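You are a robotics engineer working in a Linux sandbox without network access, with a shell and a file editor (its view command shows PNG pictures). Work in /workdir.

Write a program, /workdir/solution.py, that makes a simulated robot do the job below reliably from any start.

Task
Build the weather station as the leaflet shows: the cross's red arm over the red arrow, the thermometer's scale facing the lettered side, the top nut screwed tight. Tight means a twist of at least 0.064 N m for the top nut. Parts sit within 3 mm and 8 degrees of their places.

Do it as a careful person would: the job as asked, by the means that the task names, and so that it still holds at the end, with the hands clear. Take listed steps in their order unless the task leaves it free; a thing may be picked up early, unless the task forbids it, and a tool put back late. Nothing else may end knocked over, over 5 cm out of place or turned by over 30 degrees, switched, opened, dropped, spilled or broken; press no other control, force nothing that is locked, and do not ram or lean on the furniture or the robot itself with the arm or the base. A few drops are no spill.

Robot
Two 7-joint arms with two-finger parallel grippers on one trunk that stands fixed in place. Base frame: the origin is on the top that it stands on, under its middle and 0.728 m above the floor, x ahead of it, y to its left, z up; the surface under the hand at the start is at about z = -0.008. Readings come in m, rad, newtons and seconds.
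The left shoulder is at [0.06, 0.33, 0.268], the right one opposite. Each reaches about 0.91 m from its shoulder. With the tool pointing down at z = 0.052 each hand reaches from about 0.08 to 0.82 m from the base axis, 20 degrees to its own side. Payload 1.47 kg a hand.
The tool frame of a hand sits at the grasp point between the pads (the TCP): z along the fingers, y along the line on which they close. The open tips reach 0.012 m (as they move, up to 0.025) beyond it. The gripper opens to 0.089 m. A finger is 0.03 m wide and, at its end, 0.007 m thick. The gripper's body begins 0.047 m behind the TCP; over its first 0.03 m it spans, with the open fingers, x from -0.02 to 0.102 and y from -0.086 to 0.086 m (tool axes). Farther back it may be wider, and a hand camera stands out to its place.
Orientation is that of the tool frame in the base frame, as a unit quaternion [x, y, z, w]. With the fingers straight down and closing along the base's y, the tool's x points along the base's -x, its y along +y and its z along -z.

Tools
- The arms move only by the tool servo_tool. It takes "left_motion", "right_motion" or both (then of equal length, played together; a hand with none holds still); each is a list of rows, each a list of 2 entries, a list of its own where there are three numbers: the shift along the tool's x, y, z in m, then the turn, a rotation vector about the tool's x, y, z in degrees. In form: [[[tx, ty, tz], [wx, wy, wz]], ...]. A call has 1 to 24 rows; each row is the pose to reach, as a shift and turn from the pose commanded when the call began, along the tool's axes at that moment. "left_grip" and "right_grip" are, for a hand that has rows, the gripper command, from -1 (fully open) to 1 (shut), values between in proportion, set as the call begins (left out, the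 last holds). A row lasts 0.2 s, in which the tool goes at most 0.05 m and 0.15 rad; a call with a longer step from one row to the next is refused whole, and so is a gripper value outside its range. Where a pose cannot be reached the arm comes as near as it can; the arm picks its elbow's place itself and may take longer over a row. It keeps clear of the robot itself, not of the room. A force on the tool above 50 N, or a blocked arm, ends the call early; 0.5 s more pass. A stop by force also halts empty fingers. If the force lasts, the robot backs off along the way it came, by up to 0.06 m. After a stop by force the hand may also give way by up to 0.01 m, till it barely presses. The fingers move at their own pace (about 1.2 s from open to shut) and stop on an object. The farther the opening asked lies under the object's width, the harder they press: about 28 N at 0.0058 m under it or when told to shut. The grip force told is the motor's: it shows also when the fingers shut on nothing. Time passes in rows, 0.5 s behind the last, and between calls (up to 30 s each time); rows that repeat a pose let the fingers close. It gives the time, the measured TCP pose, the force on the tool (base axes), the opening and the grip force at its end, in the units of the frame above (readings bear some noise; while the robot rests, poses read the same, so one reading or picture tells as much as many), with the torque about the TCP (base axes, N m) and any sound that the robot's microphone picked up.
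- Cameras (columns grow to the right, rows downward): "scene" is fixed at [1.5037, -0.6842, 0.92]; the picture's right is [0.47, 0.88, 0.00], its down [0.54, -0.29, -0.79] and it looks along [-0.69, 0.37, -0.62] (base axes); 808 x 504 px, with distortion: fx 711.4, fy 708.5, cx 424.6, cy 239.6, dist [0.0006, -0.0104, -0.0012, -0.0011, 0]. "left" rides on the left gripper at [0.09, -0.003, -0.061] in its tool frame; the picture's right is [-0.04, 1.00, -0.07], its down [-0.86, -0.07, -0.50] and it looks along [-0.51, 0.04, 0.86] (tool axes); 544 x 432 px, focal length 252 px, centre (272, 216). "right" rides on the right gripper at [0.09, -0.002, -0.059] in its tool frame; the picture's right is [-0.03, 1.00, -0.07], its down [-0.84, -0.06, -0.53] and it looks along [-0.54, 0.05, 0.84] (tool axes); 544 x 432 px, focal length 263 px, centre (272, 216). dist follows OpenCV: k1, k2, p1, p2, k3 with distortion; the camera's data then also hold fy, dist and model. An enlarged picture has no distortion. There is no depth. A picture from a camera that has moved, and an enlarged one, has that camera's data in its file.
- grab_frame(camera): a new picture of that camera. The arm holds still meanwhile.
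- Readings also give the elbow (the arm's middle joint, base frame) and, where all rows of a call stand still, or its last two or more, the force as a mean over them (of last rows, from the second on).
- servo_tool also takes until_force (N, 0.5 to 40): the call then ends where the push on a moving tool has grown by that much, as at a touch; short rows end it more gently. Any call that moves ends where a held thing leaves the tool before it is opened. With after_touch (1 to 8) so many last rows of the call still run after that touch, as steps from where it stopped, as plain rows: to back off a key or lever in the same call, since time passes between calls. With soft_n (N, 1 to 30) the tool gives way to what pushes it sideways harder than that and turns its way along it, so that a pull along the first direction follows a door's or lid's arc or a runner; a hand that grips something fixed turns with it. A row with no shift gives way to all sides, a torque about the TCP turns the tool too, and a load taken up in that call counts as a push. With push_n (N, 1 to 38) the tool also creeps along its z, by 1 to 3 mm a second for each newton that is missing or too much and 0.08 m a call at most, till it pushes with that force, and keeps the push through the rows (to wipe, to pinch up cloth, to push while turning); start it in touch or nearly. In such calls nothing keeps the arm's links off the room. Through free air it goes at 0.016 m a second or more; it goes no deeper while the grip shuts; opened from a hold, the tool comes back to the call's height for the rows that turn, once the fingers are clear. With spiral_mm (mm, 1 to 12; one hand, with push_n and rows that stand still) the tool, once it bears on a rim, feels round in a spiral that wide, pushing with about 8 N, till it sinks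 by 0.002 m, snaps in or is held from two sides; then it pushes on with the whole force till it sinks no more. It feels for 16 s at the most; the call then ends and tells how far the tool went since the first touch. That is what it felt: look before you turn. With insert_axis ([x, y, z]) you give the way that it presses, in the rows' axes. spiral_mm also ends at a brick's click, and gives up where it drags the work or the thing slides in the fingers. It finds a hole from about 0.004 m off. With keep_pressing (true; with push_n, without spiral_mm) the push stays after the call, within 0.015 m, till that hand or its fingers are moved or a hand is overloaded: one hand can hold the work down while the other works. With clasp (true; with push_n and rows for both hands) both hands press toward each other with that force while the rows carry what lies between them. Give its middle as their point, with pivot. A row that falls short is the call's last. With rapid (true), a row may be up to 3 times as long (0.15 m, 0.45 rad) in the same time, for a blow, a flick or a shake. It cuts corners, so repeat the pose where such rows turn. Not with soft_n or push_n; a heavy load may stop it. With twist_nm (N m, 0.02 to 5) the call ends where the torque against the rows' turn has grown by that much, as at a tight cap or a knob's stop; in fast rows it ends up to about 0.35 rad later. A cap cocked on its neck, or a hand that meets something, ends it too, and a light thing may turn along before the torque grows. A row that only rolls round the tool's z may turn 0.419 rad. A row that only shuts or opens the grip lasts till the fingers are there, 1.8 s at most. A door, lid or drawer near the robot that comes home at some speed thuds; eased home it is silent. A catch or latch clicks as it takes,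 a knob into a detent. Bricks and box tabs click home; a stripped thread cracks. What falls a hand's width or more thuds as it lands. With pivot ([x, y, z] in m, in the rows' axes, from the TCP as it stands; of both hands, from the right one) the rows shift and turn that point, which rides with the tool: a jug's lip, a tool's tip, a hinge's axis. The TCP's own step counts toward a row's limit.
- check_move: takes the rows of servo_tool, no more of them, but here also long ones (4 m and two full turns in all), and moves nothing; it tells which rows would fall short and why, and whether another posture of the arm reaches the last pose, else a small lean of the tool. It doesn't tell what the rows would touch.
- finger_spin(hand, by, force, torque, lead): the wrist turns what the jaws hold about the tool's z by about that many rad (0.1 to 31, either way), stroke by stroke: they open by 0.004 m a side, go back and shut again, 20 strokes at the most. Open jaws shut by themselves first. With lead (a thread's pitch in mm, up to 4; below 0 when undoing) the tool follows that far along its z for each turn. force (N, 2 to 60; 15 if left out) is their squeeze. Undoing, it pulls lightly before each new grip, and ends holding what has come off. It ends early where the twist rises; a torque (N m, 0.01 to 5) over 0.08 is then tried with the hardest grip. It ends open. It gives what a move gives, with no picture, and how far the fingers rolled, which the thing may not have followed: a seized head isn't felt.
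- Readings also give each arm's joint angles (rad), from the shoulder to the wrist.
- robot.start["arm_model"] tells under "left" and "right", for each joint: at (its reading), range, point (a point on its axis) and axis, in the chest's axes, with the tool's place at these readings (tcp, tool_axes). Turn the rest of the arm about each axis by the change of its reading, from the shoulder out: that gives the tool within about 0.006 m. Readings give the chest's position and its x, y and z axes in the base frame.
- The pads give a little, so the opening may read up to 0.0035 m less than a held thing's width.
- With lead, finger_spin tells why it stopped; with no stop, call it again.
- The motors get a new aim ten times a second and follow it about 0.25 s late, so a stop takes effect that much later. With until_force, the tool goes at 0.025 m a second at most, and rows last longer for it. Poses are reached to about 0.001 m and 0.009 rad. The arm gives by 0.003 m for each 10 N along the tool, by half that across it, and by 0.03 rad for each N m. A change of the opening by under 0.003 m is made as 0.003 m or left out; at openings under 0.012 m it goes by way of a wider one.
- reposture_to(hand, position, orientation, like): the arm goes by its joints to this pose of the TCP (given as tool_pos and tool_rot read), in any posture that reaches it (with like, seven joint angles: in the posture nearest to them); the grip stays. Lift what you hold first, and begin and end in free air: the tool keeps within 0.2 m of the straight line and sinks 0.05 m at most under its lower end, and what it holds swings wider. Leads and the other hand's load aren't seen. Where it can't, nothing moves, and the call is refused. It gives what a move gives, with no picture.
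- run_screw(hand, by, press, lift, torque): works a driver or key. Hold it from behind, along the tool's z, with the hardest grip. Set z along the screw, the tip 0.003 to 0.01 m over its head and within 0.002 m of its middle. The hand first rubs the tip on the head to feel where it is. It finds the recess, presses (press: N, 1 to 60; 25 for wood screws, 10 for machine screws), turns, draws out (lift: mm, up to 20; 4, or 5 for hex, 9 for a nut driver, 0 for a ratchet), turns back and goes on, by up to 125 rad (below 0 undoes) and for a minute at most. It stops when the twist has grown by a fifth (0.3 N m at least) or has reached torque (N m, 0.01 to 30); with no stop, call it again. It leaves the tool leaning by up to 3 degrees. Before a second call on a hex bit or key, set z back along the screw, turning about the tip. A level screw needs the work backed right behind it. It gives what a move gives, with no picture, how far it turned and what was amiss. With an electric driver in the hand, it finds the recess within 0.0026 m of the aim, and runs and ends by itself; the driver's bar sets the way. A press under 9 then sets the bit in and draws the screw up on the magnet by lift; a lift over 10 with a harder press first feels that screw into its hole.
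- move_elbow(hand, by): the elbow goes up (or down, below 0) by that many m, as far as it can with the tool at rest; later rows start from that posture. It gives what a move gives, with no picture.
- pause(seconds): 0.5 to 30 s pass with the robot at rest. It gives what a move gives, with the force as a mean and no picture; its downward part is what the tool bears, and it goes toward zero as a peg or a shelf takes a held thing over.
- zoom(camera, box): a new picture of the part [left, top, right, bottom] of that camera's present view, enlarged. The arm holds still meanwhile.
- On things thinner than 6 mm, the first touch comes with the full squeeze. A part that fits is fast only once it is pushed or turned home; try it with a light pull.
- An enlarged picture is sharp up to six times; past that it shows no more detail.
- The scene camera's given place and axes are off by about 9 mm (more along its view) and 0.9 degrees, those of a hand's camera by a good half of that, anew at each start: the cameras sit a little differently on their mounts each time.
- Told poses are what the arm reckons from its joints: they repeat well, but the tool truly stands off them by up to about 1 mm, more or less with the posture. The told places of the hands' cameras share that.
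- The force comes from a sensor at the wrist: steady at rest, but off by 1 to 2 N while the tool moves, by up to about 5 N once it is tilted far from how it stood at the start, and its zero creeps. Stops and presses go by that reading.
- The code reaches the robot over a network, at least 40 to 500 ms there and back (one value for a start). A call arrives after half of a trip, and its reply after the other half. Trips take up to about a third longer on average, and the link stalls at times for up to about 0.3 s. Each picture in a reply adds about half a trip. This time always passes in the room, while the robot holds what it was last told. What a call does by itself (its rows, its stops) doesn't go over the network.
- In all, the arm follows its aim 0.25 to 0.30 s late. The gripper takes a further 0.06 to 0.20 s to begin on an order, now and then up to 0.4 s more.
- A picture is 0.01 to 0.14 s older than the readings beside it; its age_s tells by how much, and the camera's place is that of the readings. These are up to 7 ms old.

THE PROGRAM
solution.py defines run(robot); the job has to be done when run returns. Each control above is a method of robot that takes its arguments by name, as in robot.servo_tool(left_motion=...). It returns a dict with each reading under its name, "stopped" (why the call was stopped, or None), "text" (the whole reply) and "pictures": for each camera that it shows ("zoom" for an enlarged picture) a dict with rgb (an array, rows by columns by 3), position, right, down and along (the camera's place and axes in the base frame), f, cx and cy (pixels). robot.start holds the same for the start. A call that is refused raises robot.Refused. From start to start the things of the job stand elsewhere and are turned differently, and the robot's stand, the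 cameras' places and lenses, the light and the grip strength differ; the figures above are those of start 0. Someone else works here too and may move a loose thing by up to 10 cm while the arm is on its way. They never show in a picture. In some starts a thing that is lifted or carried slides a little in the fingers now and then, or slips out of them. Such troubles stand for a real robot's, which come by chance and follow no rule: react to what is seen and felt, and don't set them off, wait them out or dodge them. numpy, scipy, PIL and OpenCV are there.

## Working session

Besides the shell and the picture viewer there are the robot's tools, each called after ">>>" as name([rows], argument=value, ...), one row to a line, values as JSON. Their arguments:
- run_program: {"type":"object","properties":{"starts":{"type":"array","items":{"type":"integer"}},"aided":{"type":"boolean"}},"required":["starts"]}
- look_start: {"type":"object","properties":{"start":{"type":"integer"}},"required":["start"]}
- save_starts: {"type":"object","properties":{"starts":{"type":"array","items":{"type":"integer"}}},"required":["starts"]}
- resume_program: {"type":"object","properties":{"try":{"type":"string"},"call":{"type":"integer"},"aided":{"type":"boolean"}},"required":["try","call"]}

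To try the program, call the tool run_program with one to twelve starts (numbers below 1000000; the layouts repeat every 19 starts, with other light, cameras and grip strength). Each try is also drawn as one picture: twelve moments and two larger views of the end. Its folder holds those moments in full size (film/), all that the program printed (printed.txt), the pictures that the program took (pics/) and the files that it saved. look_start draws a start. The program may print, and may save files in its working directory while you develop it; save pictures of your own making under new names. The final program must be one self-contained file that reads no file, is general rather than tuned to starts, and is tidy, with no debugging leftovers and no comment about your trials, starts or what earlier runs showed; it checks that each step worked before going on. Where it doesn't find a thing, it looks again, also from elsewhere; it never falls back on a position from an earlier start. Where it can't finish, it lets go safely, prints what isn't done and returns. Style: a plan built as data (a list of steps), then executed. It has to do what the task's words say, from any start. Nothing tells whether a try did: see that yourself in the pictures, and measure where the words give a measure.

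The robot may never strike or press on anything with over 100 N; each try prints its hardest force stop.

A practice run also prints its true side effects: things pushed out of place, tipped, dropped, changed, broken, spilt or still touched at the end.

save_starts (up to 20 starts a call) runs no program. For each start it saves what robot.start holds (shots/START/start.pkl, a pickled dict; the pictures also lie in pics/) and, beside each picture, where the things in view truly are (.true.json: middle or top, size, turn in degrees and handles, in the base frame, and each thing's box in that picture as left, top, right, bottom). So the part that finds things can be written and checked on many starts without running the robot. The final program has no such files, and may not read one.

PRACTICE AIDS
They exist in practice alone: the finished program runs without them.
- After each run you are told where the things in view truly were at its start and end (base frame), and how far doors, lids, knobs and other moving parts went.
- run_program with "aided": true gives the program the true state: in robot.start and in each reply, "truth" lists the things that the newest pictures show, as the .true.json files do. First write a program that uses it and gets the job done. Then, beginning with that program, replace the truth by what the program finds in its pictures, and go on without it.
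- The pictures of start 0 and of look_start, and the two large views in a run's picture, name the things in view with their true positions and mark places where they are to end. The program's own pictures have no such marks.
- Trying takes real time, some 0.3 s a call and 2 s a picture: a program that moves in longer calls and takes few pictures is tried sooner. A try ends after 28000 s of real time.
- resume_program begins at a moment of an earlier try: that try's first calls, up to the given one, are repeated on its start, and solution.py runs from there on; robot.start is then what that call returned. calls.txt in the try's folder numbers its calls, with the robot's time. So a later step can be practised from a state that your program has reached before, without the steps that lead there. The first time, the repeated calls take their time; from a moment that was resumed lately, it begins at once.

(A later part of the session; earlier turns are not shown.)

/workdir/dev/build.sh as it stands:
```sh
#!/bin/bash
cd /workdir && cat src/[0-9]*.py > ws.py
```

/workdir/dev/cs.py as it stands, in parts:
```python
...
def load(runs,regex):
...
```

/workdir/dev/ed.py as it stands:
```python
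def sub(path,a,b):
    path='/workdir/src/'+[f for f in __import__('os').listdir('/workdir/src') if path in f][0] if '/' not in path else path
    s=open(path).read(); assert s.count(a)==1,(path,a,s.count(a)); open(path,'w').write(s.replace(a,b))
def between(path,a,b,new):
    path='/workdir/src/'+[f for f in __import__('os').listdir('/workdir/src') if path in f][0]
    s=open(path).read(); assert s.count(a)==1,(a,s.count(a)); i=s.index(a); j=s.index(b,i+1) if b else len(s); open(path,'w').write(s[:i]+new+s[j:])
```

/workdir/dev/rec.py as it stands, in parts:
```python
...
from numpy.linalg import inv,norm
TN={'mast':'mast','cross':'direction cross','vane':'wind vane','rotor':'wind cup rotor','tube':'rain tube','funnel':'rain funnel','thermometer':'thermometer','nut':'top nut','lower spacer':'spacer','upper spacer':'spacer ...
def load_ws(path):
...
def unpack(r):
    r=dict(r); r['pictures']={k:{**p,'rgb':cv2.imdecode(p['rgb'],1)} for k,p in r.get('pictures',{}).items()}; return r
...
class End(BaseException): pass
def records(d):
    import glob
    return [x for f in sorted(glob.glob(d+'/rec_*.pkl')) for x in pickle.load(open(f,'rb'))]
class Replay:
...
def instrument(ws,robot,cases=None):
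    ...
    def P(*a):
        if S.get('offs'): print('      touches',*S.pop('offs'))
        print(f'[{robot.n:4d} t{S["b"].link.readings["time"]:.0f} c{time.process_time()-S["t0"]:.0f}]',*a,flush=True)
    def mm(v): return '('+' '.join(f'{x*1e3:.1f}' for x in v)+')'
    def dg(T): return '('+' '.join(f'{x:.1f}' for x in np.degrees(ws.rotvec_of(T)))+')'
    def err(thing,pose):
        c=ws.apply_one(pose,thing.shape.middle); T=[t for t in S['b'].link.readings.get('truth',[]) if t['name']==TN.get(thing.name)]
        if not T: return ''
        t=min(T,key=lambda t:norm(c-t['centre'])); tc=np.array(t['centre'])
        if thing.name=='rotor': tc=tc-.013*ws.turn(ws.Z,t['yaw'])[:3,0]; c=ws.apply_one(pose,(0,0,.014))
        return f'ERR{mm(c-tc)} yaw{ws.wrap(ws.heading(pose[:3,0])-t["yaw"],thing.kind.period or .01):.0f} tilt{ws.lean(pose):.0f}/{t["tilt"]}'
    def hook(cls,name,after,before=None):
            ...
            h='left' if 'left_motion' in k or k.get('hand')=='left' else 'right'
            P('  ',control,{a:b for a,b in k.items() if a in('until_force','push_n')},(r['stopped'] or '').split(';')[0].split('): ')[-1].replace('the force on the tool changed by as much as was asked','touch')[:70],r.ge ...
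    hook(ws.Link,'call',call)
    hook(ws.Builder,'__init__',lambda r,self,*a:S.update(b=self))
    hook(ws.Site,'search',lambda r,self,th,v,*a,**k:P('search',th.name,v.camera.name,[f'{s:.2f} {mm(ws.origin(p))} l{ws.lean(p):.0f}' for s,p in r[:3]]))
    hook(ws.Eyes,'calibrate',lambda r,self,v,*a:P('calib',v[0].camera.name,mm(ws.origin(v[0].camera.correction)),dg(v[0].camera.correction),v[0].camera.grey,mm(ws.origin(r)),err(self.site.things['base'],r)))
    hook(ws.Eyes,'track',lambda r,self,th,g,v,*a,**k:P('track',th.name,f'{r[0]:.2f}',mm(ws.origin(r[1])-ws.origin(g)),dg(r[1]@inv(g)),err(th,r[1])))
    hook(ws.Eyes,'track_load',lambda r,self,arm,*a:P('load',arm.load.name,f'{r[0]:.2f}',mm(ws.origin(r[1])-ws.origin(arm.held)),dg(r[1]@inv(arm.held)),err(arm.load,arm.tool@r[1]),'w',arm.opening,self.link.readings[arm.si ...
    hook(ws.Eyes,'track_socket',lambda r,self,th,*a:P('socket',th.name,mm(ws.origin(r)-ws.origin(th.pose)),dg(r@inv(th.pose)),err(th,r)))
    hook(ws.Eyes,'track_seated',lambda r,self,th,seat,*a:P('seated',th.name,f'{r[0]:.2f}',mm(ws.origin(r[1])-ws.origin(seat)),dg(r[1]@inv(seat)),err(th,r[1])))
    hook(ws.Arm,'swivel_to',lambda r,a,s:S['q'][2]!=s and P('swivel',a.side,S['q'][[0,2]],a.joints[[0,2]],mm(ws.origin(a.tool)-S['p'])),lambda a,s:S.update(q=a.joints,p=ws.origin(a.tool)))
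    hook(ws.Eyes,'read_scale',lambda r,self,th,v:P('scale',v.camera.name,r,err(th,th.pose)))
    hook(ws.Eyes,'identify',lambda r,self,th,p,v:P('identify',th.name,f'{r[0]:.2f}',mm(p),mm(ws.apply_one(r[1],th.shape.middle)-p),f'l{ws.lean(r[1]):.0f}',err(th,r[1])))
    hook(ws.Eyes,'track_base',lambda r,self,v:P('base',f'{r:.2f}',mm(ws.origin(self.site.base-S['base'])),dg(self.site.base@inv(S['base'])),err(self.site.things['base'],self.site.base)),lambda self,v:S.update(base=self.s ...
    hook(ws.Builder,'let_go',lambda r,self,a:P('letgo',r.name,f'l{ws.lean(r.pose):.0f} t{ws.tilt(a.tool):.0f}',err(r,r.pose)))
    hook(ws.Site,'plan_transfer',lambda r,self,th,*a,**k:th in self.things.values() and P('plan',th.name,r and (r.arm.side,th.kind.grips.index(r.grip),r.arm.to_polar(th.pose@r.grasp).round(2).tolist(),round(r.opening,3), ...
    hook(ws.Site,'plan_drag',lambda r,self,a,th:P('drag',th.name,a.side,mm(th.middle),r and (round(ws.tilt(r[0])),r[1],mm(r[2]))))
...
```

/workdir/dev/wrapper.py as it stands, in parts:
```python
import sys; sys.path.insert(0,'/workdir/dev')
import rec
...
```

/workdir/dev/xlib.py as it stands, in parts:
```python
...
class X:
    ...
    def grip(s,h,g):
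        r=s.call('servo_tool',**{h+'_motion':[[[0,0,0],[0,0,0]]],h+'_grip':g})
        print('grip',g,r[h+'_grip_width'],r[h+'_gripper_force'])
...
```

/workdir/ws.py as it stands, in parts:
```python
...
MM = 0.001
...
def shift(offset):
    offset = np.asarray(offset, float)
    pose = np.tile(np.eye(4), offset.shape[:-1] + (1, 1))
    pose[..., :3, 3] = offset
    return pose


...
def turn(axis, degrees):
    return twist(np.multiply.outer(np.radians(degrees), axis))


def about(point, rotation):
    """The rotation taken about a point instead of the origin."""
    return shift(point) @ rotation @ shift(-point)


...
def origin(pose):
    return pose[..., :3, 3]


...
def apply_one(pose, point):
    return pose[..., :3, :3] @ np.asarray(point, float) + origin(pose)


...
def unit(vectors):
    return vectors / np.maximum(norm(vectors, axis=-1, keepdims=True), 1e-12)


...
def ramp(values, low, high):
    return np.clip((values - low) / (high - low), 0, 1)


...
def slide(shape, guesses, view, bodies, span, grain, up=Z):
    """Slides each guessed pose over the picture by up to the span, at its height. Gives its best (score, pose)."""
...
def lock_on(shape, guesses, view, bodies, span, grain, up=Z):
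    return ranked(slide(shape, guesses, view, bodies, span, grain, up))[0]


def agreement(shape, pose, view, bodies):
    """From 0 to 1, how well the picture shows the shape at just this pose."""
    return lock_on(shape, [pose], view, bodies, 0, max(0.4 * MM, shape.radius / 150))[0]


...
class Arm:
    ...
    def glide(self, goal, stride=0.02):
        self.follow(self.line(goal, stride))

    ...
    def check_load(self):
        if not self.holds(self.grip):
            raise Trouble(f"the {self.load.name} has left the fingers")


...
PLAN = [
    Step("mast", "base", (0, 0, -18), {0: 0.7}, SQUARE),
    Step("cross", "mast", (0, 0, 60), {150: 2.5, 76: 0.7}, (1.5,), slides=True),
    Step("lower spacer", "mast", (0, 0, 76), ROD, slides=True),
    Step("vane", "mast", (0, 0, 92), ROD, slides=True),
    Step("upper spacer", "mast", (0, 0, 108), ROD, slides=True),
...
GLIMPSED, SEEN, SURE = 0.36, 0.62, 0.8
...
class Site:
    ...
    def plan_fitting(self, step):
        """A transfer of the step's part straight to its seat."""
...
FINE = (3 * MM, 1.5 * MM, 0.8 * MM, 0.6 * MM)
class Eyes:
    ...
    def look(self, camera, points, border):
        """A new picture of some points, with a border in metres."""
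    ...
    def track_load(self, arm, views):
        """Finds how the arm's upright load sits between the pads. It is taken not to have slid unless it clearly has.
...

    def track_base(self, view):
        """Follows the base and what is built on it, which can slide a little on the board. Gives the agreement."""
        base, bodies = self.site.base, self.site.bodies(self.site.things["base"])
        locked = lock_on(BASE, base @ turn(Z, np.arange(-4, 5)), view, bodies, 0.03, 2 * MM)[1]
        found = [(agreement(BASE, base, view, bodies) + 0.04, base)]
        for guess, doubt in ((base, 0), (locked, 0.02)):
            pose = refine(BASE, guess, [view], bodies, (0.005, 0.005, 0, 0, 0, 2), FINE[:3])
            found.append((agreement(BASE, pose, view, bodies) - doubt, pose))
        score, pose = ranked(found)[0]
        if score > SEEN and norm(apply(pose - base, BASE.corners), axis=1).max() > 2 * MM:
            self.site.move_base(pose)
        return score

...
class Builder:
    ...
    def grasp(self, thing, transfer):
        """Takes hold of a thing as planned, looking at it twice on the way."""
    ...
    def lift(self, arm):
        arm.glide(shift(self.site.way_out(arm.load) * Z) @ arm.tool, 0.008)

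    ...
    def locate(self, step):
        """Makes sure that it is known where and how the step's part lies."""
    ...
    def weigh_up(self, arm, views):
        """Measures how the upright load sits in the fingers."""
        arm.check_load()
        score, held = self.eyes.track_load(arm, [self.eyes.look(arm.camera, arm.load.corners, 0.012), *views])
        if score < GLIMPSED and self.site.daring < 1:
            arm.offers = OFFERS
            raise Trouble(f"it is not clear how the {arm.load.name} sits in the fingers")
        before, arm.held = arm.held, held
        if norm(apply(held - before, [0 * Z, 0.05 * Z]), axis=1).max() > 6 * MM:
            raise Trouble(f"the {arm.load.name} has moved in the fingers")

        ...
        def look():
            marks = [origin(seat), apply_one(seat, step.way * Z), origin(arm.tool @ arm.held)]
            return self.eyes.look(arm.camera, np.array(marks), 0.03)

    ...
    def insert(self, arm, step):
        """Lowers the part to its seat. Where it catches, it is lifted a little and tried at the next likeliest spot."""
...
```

```bash
cd /workdir; cat > /tmp/e.py <<'E'
from ed import *
sub('70','''    def track_base(self, view):''','''    def track_load_from_aside(self, arm):
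        """Gives the pose of the arm's load in the tool's frame, as far as the scene camera shows it to have moved
        between the pads. That camera is the judge of its swing, but not of a very short slide."""
        shape, tool, bodies = arm.load.shape, arm.tool, self.site.bodies(arm.load)
        view = self.look(self.scene, arm.load.corners, 0.03)
        pinch = shift(apply_one(arm.held, arm.grip.pinch))
        guesses = tool @ pinch @ turn(Y, range(-30, 31)) @ inv(pinch) @ arm.held
        pose = lock_on(shape, guesses, view, bodies, 0.02, 0.6 * MM, tool[:3, 1])[1]
        pose = refine(shape, pose, [view], bodies, (0.003, 0, 0.003, 0, 3, 0), FINE, tool @ pinch)
        if abs(unit(origin(pose - view.eye)) @ tool[:3, 1]) < 0.3 or agreement(shape, pose, view, bodies) < SEEN:
            return arm.held
        slip = apply_one(inv(tool @ pinch) @ pose, arm.grip.pinch)
        return shift(-slip * ramp(norm(slip), 5 * MM, 3 * MM)) @ inv(tool) @ pose

    def track_base(self, view):''')
sub('80','''        arm.check_load()
        score, held = self.eyes.track_load(''','''        arm.check_load()
        before = arm.held
        if arm.load.name == "thermometer":      # the hand's camera sees only its edge
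            arm.held = self.eyes.track_load_from_aside(arm)
        score, held = self.eyes.track_load(''')
sub('80','''        before, arm.held = arm.held, held
''','''        arm.held = held
''')
E
dev/py /tmp/e.py; bash dev/build.sh; awk 'length>120' src/*.py
python - <<'E'
s=open('/workdir/dev/rec.py').read()
if 'from_aside' not in s:
    s=s.replace("    hook(ws.Eyes,'track_socket'","    hook(ws.Eyes,'track_load_from_aside',lambda r,self,arm:P('aside','same' if r is arm.held else '',mm(ws.apply_one(r-arm.held,arm.grip.pinch)),dg(r@inv(arm.held)),err(arm.load,arm.tool@r)))\n    hook(ws.Eyes,'track_socket'")
    open('/workdir/dev/rec.py','w').write(s)
E
cat > dev/exp8.py <<'E'
"""practice: the thermometer alone, taken again and again with a grasp that is off in ways the program doesn't know"""
import sys,os,pickle; sys.path.insert(0,'/workdir/dev')
import rec, numpy as np
from numpy.linalg import inv
def patch(ws,S):
    ws.PLAN[:]=[s for s in ws.PLAN if s.part=='thermometer']*4; ws.ATTEMPTS=6
    rng=np.random.default_rng(int(os.getcwd().split('start')[-1])); k=[0]; o=ws.Builder.persist; so=ws.Arm.set_opening; off=[None]; n=[0]
    def count(*a,**k):
        n[0]+=1
        if n[0]>500: raise rec.End()
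    S['hook'](ws.Link,'call',None,count)
    def set_opening(arm,w):
        if off[0] is not None and w<.005: arm.glide(arm.tool@off[0],.004); off[0]=None
        so(arm,w)
    ws.Arm.set_opening=set_opening
    def persist(b,task,*a):
        if a:
            th=b.things['thermometer']; th.fitted=False; b.locate(a[0]); t=b.site.plan_fitting(a[0])
            p=[(0,0,0),(0,0,rng.choice([-1,1])*rng.uniform(2,9)),(rng.uniform(-6,6),rng.uniform(-9,-3),0),(rng.uniform(-6,6),rng.uniform(-9,0),rng.uniform(-9,9))][k[0]]; k[0]+=1
            print('OFF',np.round(p,1)); off[0]=ws.shift((p[0]*1e-3,0,p[1]*1e-3))@ws.about(np.array([0,0,.014]),ws.turn(ws.Y,p[2]))
            b.grasp(th,t); b.lift(t.arm)
        return o(b,task,*a)
    ws.Builder.persist=persist
    ag=ws.agreement; rf=ws.refine
    def refine(shape,g,views,*a,**k):
        r=rf(shape,g,views,*a,**k)
        if a[1]==(0.003,0,0.003,0,3,0):
            arm=next(x for x in S['b'].arms if x.load)
            print('   raw',(ws.apply_one(inv(a[3])@r,arm.grip.pinch)*1e3).round(1),round(ag(shape,r,views[0],a[0]),2),'cos',round(ws.unit(ws.origin(r-views[0].eye))@arm.tool[:3,1],2))
        return r
    ws.refine=refine
E
cat > solution.py <<'E'
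import sys; sys.path.insert(0,'/workdir/dev')
import rec,exp8
def run(robot): rec.run(robot,patch=exp8.patch)
E
```

```text
(no output)
```

>>> run_program(starts=[447,452,437,441], aided=true)

```text
start 447: the program ran to its end; ended at 395 s after 199 calls; force stops 0; side effects: none; picture: runs/041_start447/film.png
truly, at the start (base frame, m): mast middle [0.52, -0.53, 0.079], turned 105.0 degrees; direction cross middle [0.6, -0.686, 0.008], turned 12.0 degrees; spacer middle [0.721, -0.247, 0.008], turned 0.0 degrees; wind vane middle [0.766, -0.589, 0.013], turned 123.0 degrees; spacer middle [0.689, -0.056, 0.008], turned 52.0 degrees; wind cup rotor middle [0.591, 0.102, 0.014], turned 104.0 degrees; rain tube middle [0.41, 0.002, 0.037], turned -71.0 degrees; rain funnel middle [0.449, 0.122, 0.006], turned 47.0 degrees; thermometer middle [0.452, -0.14, 0.049], turned -80.0 degrees; top nut middle [0.418, -0.166, 0.008], turned 128.0 degrees; leaflet middle [0.291, -0.387, 0.124], turned 108.0 degrees; weather station base middle [0.574, -0.317, 0.014], turned 100.0 degrees; grey work board middle [0.594, -0.314, 0.005], turned 100.0 degrees
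truly, at the end (base frame, m): mast middle [0.52, -0.53, 0.079], turned 105.0 degrees; direction cross middle [0.6, -0.686, 0.008], turned 12.0 degrees; spacer middle [0.721, -0.247, 0.008], turned 0.0 degrees; wind vane middle [0.766, -0.589, 0.013], turned 123.0 degrees; spacer middle [0.689, -0.056, 0.008], turned 52.0 degrees; wind cup rotor middle [0.591, 0.102, 0.014], turned 104.0 degrees; rain tube middle [0.41, 0.002, 0.037], turned -71.0 degrees; rain funnel middle [0.449, 0.122, 0.006], turned 47.0 degrees; thermometer middle [0.555, -0.212, 0.055], turned 101.0 degrees; top nut middle [0.418, -0.166, 0.008], turned 128.0 degrees; leaflet middle [0.291, -0.387, 0.124], turned 108.0 degrees
4 placed; 3 troubles; The weather station is built.

start 452: the program ran to its end; ended at 394 s after 222 calls; force stops 0; side effects: none; picture: runs/041_start452/film.png
truly, at the start (base frame, m): mast middle [0.344, -0.166, 0.084], turned 75.0 degrees; direction cross middle [0.321, -0.348, 0.013], turned -88.0 degrees; spacer middle [0.624, -0.101, 0.013], turned 69.0 degrees; wind vane middle [0.538, -0.33, 0.018], turned 16.0 degrees; spacer middle [0.527, 0.282, 0.013], turned 61.0 degrees; wind cup rotor middle [0.633, 0.281, 0.019], turned -24.0 degrees; rain tube middle [0.389, 0.459, 0.033], turned 142.0 degrees; rain funnel middle [0.645, 0.119, 0.02], turned -93.0 degrees; thermometer middle [0.442, 0.216, 0.054], turned -104.0 degrees; top nut middle [0.546, 0.374, 0.013], turned 83.0 degrees; orange t-shirt middle [0.421, 0.631, 0.007], its own corners (two of the hem, then the upper outer ends) [[0.421, 0.744, 0.009], [0.494, 0.724, 0.004], [0.493, 0.643, 0.005], [0.367, 0.675, 0.007]], the middle of its top edge [0.444, 0.74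, 0.005], 28% lying open; weather station base middle [0.481, 0.005, 0.019], turned 76.0 degrees; grey work board middle [0.5, 0.0, 0.01], turned 76.0 degrees
truly, at the end (base frame, m): mast middle [0.344, -0.166, 0.084], turned 75.0 degrees; direction cross middle [0.321, -0.348, 0.013], turned -88.0 degrees; spacer middle [0.624, -0.101, 0.013], turned 69.0 degrees; wind vane middle [0.538, -0.33, 0.018], turned 16.0 degrees; spacer middle [0.527, 0.282, 0.013], turned 61.0 degrees; wind cup rotor middle [0.633, 0.281, 0.019], turned -24.0 degrees; rain tube middle [0.389, 0.459, 0.033], turned 142.0 degrees; rain funnel middle [0.645, 0.119, 0.02], turned -93.0 degrees; thermometer middle [0.507, 0.107, 0.06], turned 76.0 degrees; top nut middle [0.546, 0.374, 0.013], turned 83.0 degrees
4 placed; 1 troubles; The weather station is built.

start 437: the program ran to its end; ended at 373 s after 198 calls; force stops 0; side effects: none; picture: runs/041_start437/film.png
truly, at the start (base frame, m): mast middle [0.3, -0.055, 0.08], turned -178.0 degrees; direction cross middle [0.16, -0.079, 0.009], turned -135.0 degrees; spacer middle [0.447, -0.205, 0.009], turned 130.0 degrees; wind vane middle [0.27, -0.307, 0.014], turned 173.0 degrees; spacer middle [0.697, -0.17, 0.009], turned -159.0 degrees; wind cup rotor middle [0.897, -0.17, 0.015], turned -44.0 degrees; rain tube middle [0.599, 0.026, 0.038], turned 50.0 degrees; rain funnel middle [0.769, -0.042, 0.016], turned 95.0 degrees; thermometer middle [0.689, 0.009, 0.05], turned -169.0 degrees; top nut middle [0.751, 0.063, 0.009], turned -95.0 degrees; leaflet middle [0.48, 0.171, 0.125], turned 9.0 degrees; weather station base middle [0.512, -0.111, 0.015], turned 9.0 degrees; grey work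 board middle [0.515, -0.131, 0.006], turned 9.0 degrees
truly, at the end (base frame, m): mast middle [0.3, -0.055, 0.08], turned -178.0 degrees; direction cross middle [0.16, -0.079, 0.009], turned -135.0 degrees; spacer middle [0.447, -0.205, 0.009], turned 130.0 degrees; wind vane middle [0.27, -0.307, 0.014], turned 173.0 degrees; spacer middle [0.697, -0.17, 0.009], turned -159.0 degrees; wind cup rotor middle [0.897, -0.17, 0.015], turned -44.0 degrees; rain tube middle [0.599, 0.026, 0.038], turned 50.0 degrees; rain funnel middle [0.769, -0.042, 0.016], turned 95.0 degrees; thermometer middle [0.616, -0.094, 0.056], turned 9.0 degrees; top nut middle [0.751, 0.063, 0.009], turned -95.0 degrees; toy crane crank middle [0.443, 0.617, 0.17], turned to -0.0 degrees (shut 0.0, open 720.0); toy crane jib middle [0.457, 0.579, 0.137], turned to 0.0 degrees (shut 0.0, open 90.0)
truly, parts that move: toy crane crank turns from 0 (shut) to 720 (open) degrees: -0 at the start, -0 to -0 on the way, -0 at the end; toy crane jib turns from 0 (shut) to 90 (open) degrees: 0 at the start, 0 to 0 on the way, 0 at the end
4 placed; 0 troubles; The weather station is built.

start 441: the program ran to its end; ended at 332 s after 183 calls; force stops 0; side effects: none; picture: runs/041_start441/film.png
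truly, at the start (base frame, m): mast middle [0.536, -0.214, 0.082], turned -38.0 degrees; direction cross middle [0.631, -0.317, 0.011], turned 100.0 degrees; spacer middle [0.541, 0.098, 0.011], turned 59.0 degrees; wind vane middle [0.765, -0.207, 0.016], turned -125.0 degrees; spacer middle [0.267, -0.05, 0.011], turned 165.0 degrees; wind cup rotor middle [0.281, 0.193, 0.017], turned 147.0 degrees; rain tube middle [0.074, 0.238, 0.032], turned -46.0 degrees; rain funnel middle [0.391, 0.147, 0.019], turned -80.0 degrees; thermometer middle [0.226, 0.03, 0.052], turned -38.0 degrees; top nut middle [0.16, 0.174, 0.011], turned 106.0 degrees; leaflet middle [0.246, -0.281, 0.127], turned 134.0 degrees; weather station base middle [0.435, -0.02, 0.017], turned 142.0 degrees; grey work board middle [0.447, -0.004, 0.009], turned 142.0 degrees
truly, at the end (base frame, m): mast middle [0.536, -0.214, 0.082], turned -38.0 degrees; direction cross middle [0.631, -0.317, 0.011], turned 100.0 degrees; spacer middle [0.541, 0.098, 0.011], turned 59.0 degrees; wind vane middle [0.765, -0.207, 0.016], turned -125.0 degrees; spacer middle [0.267, -0.05, 0.011], turned 165.0 degrees; wind cup rotor middle [0.281, 0.193, 0.017], turned 147.0 degrees; rain tube middle [0.074, 0.238, 0.032], turned -46.0 degrees; rain funnel middle [0.391, 0.147, 0.019], turned -80.0 degrees; thermometer middle [0.353, 0.045, 0.058], turned 142.0 degrees; top nut middle [0.16, 0.174, 0.011], turned 106.0 degrees; leaflet middle [0.246, -0.281, 0.127], turned 134.0 degrees
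4 placed; 2 troubles; The weather station is built.
```

```bash
cd /workdir; for s in 447 452 437 441; do echo "## $s"; grep -E "OFF|raw|aside|load|touches|Trouble" runs/041_start$s/out.txt | sed -E 's/^\[[^]]*\] //; s/thermometer //; s/ w 0.*//; s/ yaw\S+//; s/^ +//' | cut -c1-150 | tr '\n' ' ' | sed 's/OFF/\nOFF/g'; echo; done
```

```text
## 447

OFF [0 0 0] raw [-0.1 -0.  -1.7] 0.92 cos -0.41 aside  (-0.0 0.0 0.0) (-0.0 -1.0 -0.0) ERR(0.2 0.1 -0.2) tilt1/1 load 0.90 (-2.3 -0.5 0.0) (-0.1 0.4 -0.0) ERR(0.1 -2.6 -0.2) tilt1/1 touches (-0.8 -0.1 -0.3) (0.7 0.3 0.6) (-0.6 -0.2 -0.3) (0.7 -0.2 0.7) (-0.8 0.0 -17.2) 
OFF [0. 0. 9.] raw [-1.8 -0.   0.7] 0.93 cos -0.41 aside  (-0.0 0.0 0.0) (0.0 -13.6 0.0) ERR(-0.1 1.3 2.2) tilt13/13 load 0.84 (-2.9 -0.5 0.1) (-0.1 0.3 0.0) ERR(-0.1 -1.9 2.1) tilt13/13 Trouble: the has moved in the fingers raw [ 2.8 -0.   1.2] 0.94 cos -0.41 aside  (0.1 0.0 0.0) (0.0 -0.8 0.0) ERR(-0.4 -2.9 1.6) tilt1/1 load 0.93 (1.1 -0.1 0.4) (-0.2 0.1 -0.0) ERR(-0.8 -1.8 1.5) tilt1/1 touches (-0.2 0.5 -16.7) 
OFF [ 3.4 -8.9  0. ] raw [-1.2  0.   6.4] 0.93 cos -0.41 aside  (-1.2 0.0 6.4) (0.0 -3.3 -0.0) ERR(-0.1 -0.1 0.3) tilt3/4 load 0.88 (-2.9 -0.1 0.0) (-0.2 0.2 0.0) ERR(0.2 -3.2 0.2) tilt3/4 Trouble: the has moved in the fingers raw [ 3.8 -0.  -0.4] 0.92 cos -0.4 aside  (1.5 0.0 -0.2) (0.0 -0.9 -0.0) ERR(-0.2 -1.3 0.1) tilt1/1 load 0.95 (-0.6 -0.1 0.0) (-0.1 0.5 -0.0) ERR(-0.2 -2.2 0.1) tilt0/1 touches (0.4 -0.5 0.4) (-0.9 -0.0 -17.4) 
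OFF [ 4.9 -6.6 -2.6] raw [-6.6  0.   6.8] 0.87 cos -0.41 aside  (-6.6 0.0 6.8) (0.0 -4.4 -0.0) ERR(0.5 -0.6 4.5) tilt5/3 load 0.92 (1.1 -1.5 0.0) (0.0 0.3 0.0) ERR(-1.1 -0.0 4.5) tilt4/3 Trouble: the has moved in the fingers raw [1.1 0.  3. ] 0.89 cos -0.4 aside  (0.1 0.0 0.2) (0.0 0.1 0.0) ERR(-1.2 -0.3 3.5) tilt0/1 load 0.94 (-0.0 0.0 -0.0) (0.0 0.1 0.0) ERR(-1.1 -0.5 3.5) tilt0/1 touches (0.1 -0.3 -13.9) 
## 452

OFF [0 0 0] raw [ 1.   0.  -1.1] 0.91 cos -0.57 aside  (0.0 0.0 0.0) (0.0 -0.8 0.0) ERR(-0.4 -1.0 -0.3) tilt1/0 load 0.92 (-1.4 -0.8 0.1) (-0.0 0.2 0.0) ERR(-1.5 -2.3 -0.3) tilt0/0 touches (-0.7 0.1 -1.1) (1.1 -0.2 0.5) (-0.5 0.3 -17.6) 
OFF [0.  0.  4.3] raw [ 4.7 -0.  -2.6] 0.9 cos -0.58 aside  (4.7 -0.0 -2.6) (-0.0 -2.1 0.0) ERR(-0.4 0.3 -0.1) tilt2/2 load 0.92 (-1.8 -0.7 0.1) (0.0 0.2 0.0) ERR(-1.6 -1.4 -0.2) tilt2/2 touches (-0.2 0.4 -0.3) (0.3 -0.3 1.0) (-0.4 -0.5 1.4) (-0.3 0.6 0.1) (1.3 0.4 1.4) (1.1 -0.3 1.3) (-1.3 0.1 -0.1) (-0.1 -0.2 -0.0) (-0.2 0.7 0.1) (1. 
OFF [ 5.1 -3.8  0. ] raw [-0.  -0.  -0.2] 0.91 cos -0.58 aside  (-0.0 0.0 0.0) (0.0 -1.2 0.0) ERR(0.2 -0.2 -0.2) tilt1/1 load 0.88 (-2.3 -0.8 0.0) (-0.0 0.3 0.0) ERR(-1.1 -2.5 -0.2) tilt1/1 touches (0.3 -0.2 1.2) (-0.9 0.5 -16.5) 
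OFF [-3.8 -3.7  6.8] raw [7.1 0.  0.7] 0.88 cos -0.58 aside  (7.1 0.0 0.7) (-0.0 -8.7 -0.0) ERR(0.6 0.7 1.0) tilt8/8 load 0.91 (-2.5 -0.8 0.1) (0.0 -0.1 -0.0) ERR(-0.8 -1.4 0.9) tilt9/8 Trouble: the has moved in the fingers raw [1.1 0.  1.3] 0.9 cos -0.58 aside  (0.0 0.0 -0.0) (0.0 -0.0 -0.0) ERR(-1.2 -1.5 -0.3) tilt0/0 load 0.88 (-1.1 -0.1 3.7) (-0.1 1.4 -0.0) ERR(-1.8 -3.0 -4.1) tilt1/0 touches (-0.9 0.0 -2.5) (1.1 -0.8 -1.6) (0.1 0.1 -1.5) (0.1 0.3 -1.5) (0.2 -0.6 -1.5) (0.9 0.0 -1.8) (-0.9 -0.3 -2.6) (-0.8 1.6 -2.5) (-0.6 -0.3 -1.7) 
## 437

OFF [0 0 0] raw [1.4 0.  1.8] 0.93 cos -0.62 aside  (-0.0 0.0 -0.0) (0.0 -2.2 0.0) ERR(-0.2 0.0 1.4) tilt2/3 load 0.89 (0.2 -0.1 2.1) (-0.0 0.9 0.0) ERR(-0.2 -1.3 -0.7) tilt1/3 touches (-0.6 -0.2 -1.5) (1.5 -0.0 0.4) (-1.2 -0.2 -17.6) 
OFF [ 0.   0.  -4.8] raw [ 2.1 -0.  -3.4] 0.93 cos -0.29 aside same (0.0 0.0 0.0) (0.0 0.0 0.0) ERR(-4.9 -0.1 -4.2) tilt0/1 load 0.91 (3.5 -0.1 -2.5) (-0.1 2.3 -0.0) ERR(-3.2 0.3 -1.7) tilt2/1 touches (1.1 0.4 -1.1) (-1.0 -0.0 -18.9) 
OFF [ 4.5 -3.2  0. ] raw [-4.1  0.   2.1] 0.93 cos -0.29 aside same (0.0 0.0 0.0) (0.0 0.0 0.0) ERR(2.6 1.8 0.9) tilt0/1 load 0.79 (-4.5 0.1 0.1) (-0.0 -0.5 0.0) ERR(-1.5 1.0 0.8) tilt0/1 touches (-0.1 0.1 -16.5) 
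OFF [ 1.  -6.2 -0.4] raw [ 1.  -0.   2.8] 0.94 cos -0.29 aside same (0.0 0.0 0.0) (0.0 0.0 0.0) ERR(-3.4 -0.1 1.4) tilt0/1 load 0.91 (1.5 0.0 3.4) (-0.1 1.7 -0.0) ERR(-3.2 -0.0 -2.0) tilt2/1 touches (0.1 -0.2 -0.8) (-0.7 0.4 -2.3) (0.6 0.3 -0.9) (-1.2 -0.3 -19.0) 
## 441

OFF [0 0 0] raw [ 2.5 -0.  -0.4] 0.89 cos -0.48 aside  (0.0 0.0 0.0) (-0.0 -0.9 -0.0) ERR(1.2 -1.1 -1.2) tilt1/1 load 0.92 (-0.4 -0.3 0.0) (-0.1 0.0 0.0) ERR(1.3 -1.7 -1.2) tilt1/1 touches (-0.3 0.3 -17.2) 
OFF [ 0.  0. -2.] raw [-1.4  0.  -1.1] 0.88 cos 0.51 aside  (0.0 0.0 0.0) (-0.0 -1.9 -0.0) ERR(1.0 -0.3 0.7) tilt2/2 load 0.89 (-2.3 -0.2 -0.0) (-0.0 0.1 -0.0) ERR(-0.7 1.3 0.8) tilt2/2 touches (-0.7 -0.3 -17.3) 
OFF [-1.8 -8.7  0. ] raw [ 1.9 -0.   6.2] 0.88 cos 0.5 aside  (1.9 -0.0 6.2) (-0.0 -2.0 -0.0) ERR(-0.1 -0.2 1.7) tilt2/2 load 0.93 (-0.5 0.1 0.1) (-0.2 -0.4 0.0) ERR(-0.2 1.0 1.7) tilt2/2 Trouble: the has moved in the fingers raw [ 0.5  0.  -0. ] 0.89 cos 0.51 aside  (-0.0 -0.0 0.0) (-0.0 0.1 0.0) ERR(-1.0 0.4 1.4) tilt0/0 load 0.93 (-0.2 -0.0 0.1) (-0.0 -0.2 -0.0) ERR(-1.0 0.4 1.3) tilt0/0 touches (-0.2 0.1 -16.1) 
OFF [ 5.7 -4.6  7.6] raw [-6.3  0.   2.6] 0.88 cos 0.51 aside  (-6.3 -0.0 2.6) (0.0 -10.5 -0.0) ERR(-0.4 0.2 1.3) tilt11/11 load 0.92 (-0.2 -0.1 0.1) (-0.1 0.0 -0.0) ERR(-0.5 0.4 1.2) tilt10/11 Trouble: the has moved in the fingers raw [1.  0.  0.4] 0.9 cos 0.51 aside  (0.0 0.0 -0.0) (-0.0 -0.2 0.0) ERR(-0.8 1.4 1.5) tilt0/0 load 0.90 (0.2 0.2 0.1) (-0.0 0.1 -0.0) ERR(-0.9 1.2 1.5) tilt0/0 touches (-0.2 0.0 -0.5) (1.0 0.6 1.7) (0.3 -0.4 1.0) (-0.7 -0.3 -16.6) 
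```

```bash
cd /workdir; a=$(grep -m1 aside runs/041_start452/out.txt | awk '{print $2}'); b=$(grep -m1 aside runs/041_start441/out.txt | awk '{print $2}'); cat > /tmp/t.py <<E
import rec,cv2,numpy as np
ims=[]
for run,n in (('452',$a),('441',$b)):
    R=rec.records('/workdir/runs/041_start'+run)
    ims.append(np.hstack([cv2.resize(rec.unpack(R[k][2])['pictures']['zoom']['rgb'],s,interpolation=cv2.INTER_CUBIC) for k,s in((n,(808,504)),(n-1,(635,504)))]))
cv2.imwrite('/workdir/dev/v.png',np.vstack(ims)[...,::-1])
E
dev/py /tmp/t.py; sed -n 1,112p src/20_shapes.py
```

```text
# ---------------------------------------------------------------------------
# Shapes: unions of convex solids, with the edges and colours that a camera sees.
# The builders take millimetres; a finished shape is in metres.
# ---------------------------------------------------------------------------

CURVE, CREASE, LINE = range(3)


def block(*ranges):
    """Every combination of one number from each range; with three pairs, the corners of a box."""
    return np.array(list(itertools.product(*ranges)), float)


def circle(radius, z, x=0, y=0, sides=32):
    angle = np.arange(sides) * 2 * np.pi / sides
    return np.column_stack([x + radius * np.cos(angle), y + radius * np.sin(angle), z + 0 * angle])


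def lathe(*profile, x=0, y=0, sides=32):
    """A round solid from its (radius, z) pairs."""
    return np.vstack([circle(radius, z, x, y, sides) for radius, z in profile])


def fin(outline, thickness):
    """A flat solid from its (x, z) outline."""
    return np.array([(x, side * thickness / 2, z) for x, z in outline for side in (-1, 1)])


def rectangle(xs, ys, z):
    return np.array([(xs[i], ys[j], z) for i, j in ((0, 0), (1, 0), (1, 1), (0, 1))], float)


class Shape:
    def __init__(self, solids=(), marks=(), rings=(), clear=False):
        """solids: (colour, corners). marks: (outline, normal, colour or None), flat on a face.
        rings: dark lines printed round z. A clear shape hides no part of itself."""
        self.solids, self.marks, self.rings, self.clear = list(solids), list(marks), list(rings), clear
        self.corners = np.vstack([corners for _, corners in self.solids]) * MM
        self.middle = (self.corners.min(0) + self.corners.max(0)) / 2
        self.radius = norm(self.corners - self.middle, axis=1).max()
        hulls = [ConvexHull(corners * MM) for _, corners in self.solids]
        planes = [np.unique(hull.equations.round(6), axis=0) for hull in hulls]
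        self.planes = np.vstack(planes)
        self.first_plane = np.cumsum([0] + [len(p) for p in planes[:-1]])
        self._sample_edges(hulls)
        self._sample_skin(hulls)
        self.typical = 0.87 if any(self.colour) else 0.77   # the agreement that a fair picture of it reaches

    def __add__(self, other):
        return Shape(self.solids + other.solids, self.marks + other.marks, self.rings + other.rings)

    def _sample_edges(self, hulls):
        segments = []
        for hull in hulls:
            for face, others in enumerate(hull.neighbors):
                for corner, other in enumerate(others):
                    normals = hull.equations[[face, other], :3]
                    if other > face and normals[0] @ normals[1] < 0.9999:
                        ends = hull.points[np.delete(hull.simplices[face], corner)]
                        segments.append((*ends, *normals, CREASE if normals[0] @ normals[1] < 0.6 else CURVE))
        for line, normal, _ in self.marks:
            segments += [(a, b, normal, normal, CREASE) for a, b in zip(line * MM, np.roll(line, -1, 0) * MM)]
        for ring in self.rings:
            for a, b in zip(ring * MM, np.roll(ring, -1, 0) * MM):
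                outward = unit((a + b) * (1, 1, 0))
                segments.append((a, b, outward, outward, LINE))
        rows = []
        for a, b, left, right, kind in segments:
            count = max(1, round(norm(b - a) / max(2 * MM, self.radius / 25)))
            rows += [(a + (b - a) * (i + 0.5) / count, unit(b - a), left, right, kind) for i in range(count)]
        self.edge, self.along, self.left, self.right, self.kind = map(np.array, zip(*rows))

    def _sample_skin(self, hulls):
        faces = [(hull.points[corners], plane[:3], colour) for hull, (colour, _) in zip(hulls, self.solids)
                 for corners, plane in zip(hull.simplices, hull.equations)]
        faces += [(line[[0, i, i + 1]] * MM + normal * 1e-5, normal, colour)
                  for line, normal, colour in self.marks if colour for i in range(1, len(line) - 1)]
        triangles, normals, colours = map(np.array, zip(*faces))
        areas = norm(np.cross(triangles[:, 1] - triangles[:, 0], triangles[:, 2] - triangles[:, 0]), axis=1) / 2
        for colour in np.unique(colours):
            areas[colours == colour] *= max(1, 0.06 * areas.sum() / areas[colours == colour].sum())

        def scatter(count):
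            chosen = np.searchsorted(np.cumsum(areas) / areas.sum(), (np.arange(count) + 0.5) / count)
            shares = np.random.default_rng(0).dirichlet((1, 1, 1), count)
            return np.einsum("nk,nkd->nd", shares, triangles[chosen]), normals[chosen], colours[chosen]

        self.skin, self.normal, self.colour = scatter(500)
        for line, normal, colour in self.marks:
            offsets = self.skin[:, None] - line * MM
            sides = np.sign(np.cross(np.roll(line, -1, 0) - line, offsets) @ normal)
            if colour:
                self.colour[(abs(sides.sum(1)) == len(line)) & (abs(offsets[:, 0] @ normal) < 1e-4)] = colour
        cloud = np.vstack([self.corners, self.edge, scatter(4000)[0]])
        self.cloud = cloud[np.unique(np.round(cloud / max(4 * MM, self.radius / 20)), axis=0, return_index=True)[1]]

    def hides(self, pose, eye, points, swell=-0.3 * MM):
        """Which of the points lie inside or behind this shape, seen from the eye."""
        hidden = np.zeros(len(points), bool)
        back = inv(pose)
        eye, points = apply_one(back, eye), apply(back, points)
        near = norm(np.cross(unit(points - eye), self.middle - eye), axis=1) < self.radius + 2 * MM
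        if near.any():
            at_point = points[near] @ self.planes[:, :3].T + self.planes[:, 3] - swell
            at_eye = self.planes[:, :3] @ eye + self.planes[:, 3] - swell
            crossing = at_point / (at_point - at_eye + 1e-15)
            enter = np.where(at_point > 0, np.where(at_eye < 0, crossing, 2), 0)
            leave = np.where((at_point <= 0) & (at_eye > 0), crossing, 1)
            hidden[near] = (np.maximum.reduceat(enter, self.first_plane, 1)
                            < np.minimum.reduceat(leave, self.first_plane, 1)).any(1)
        return hidden
```

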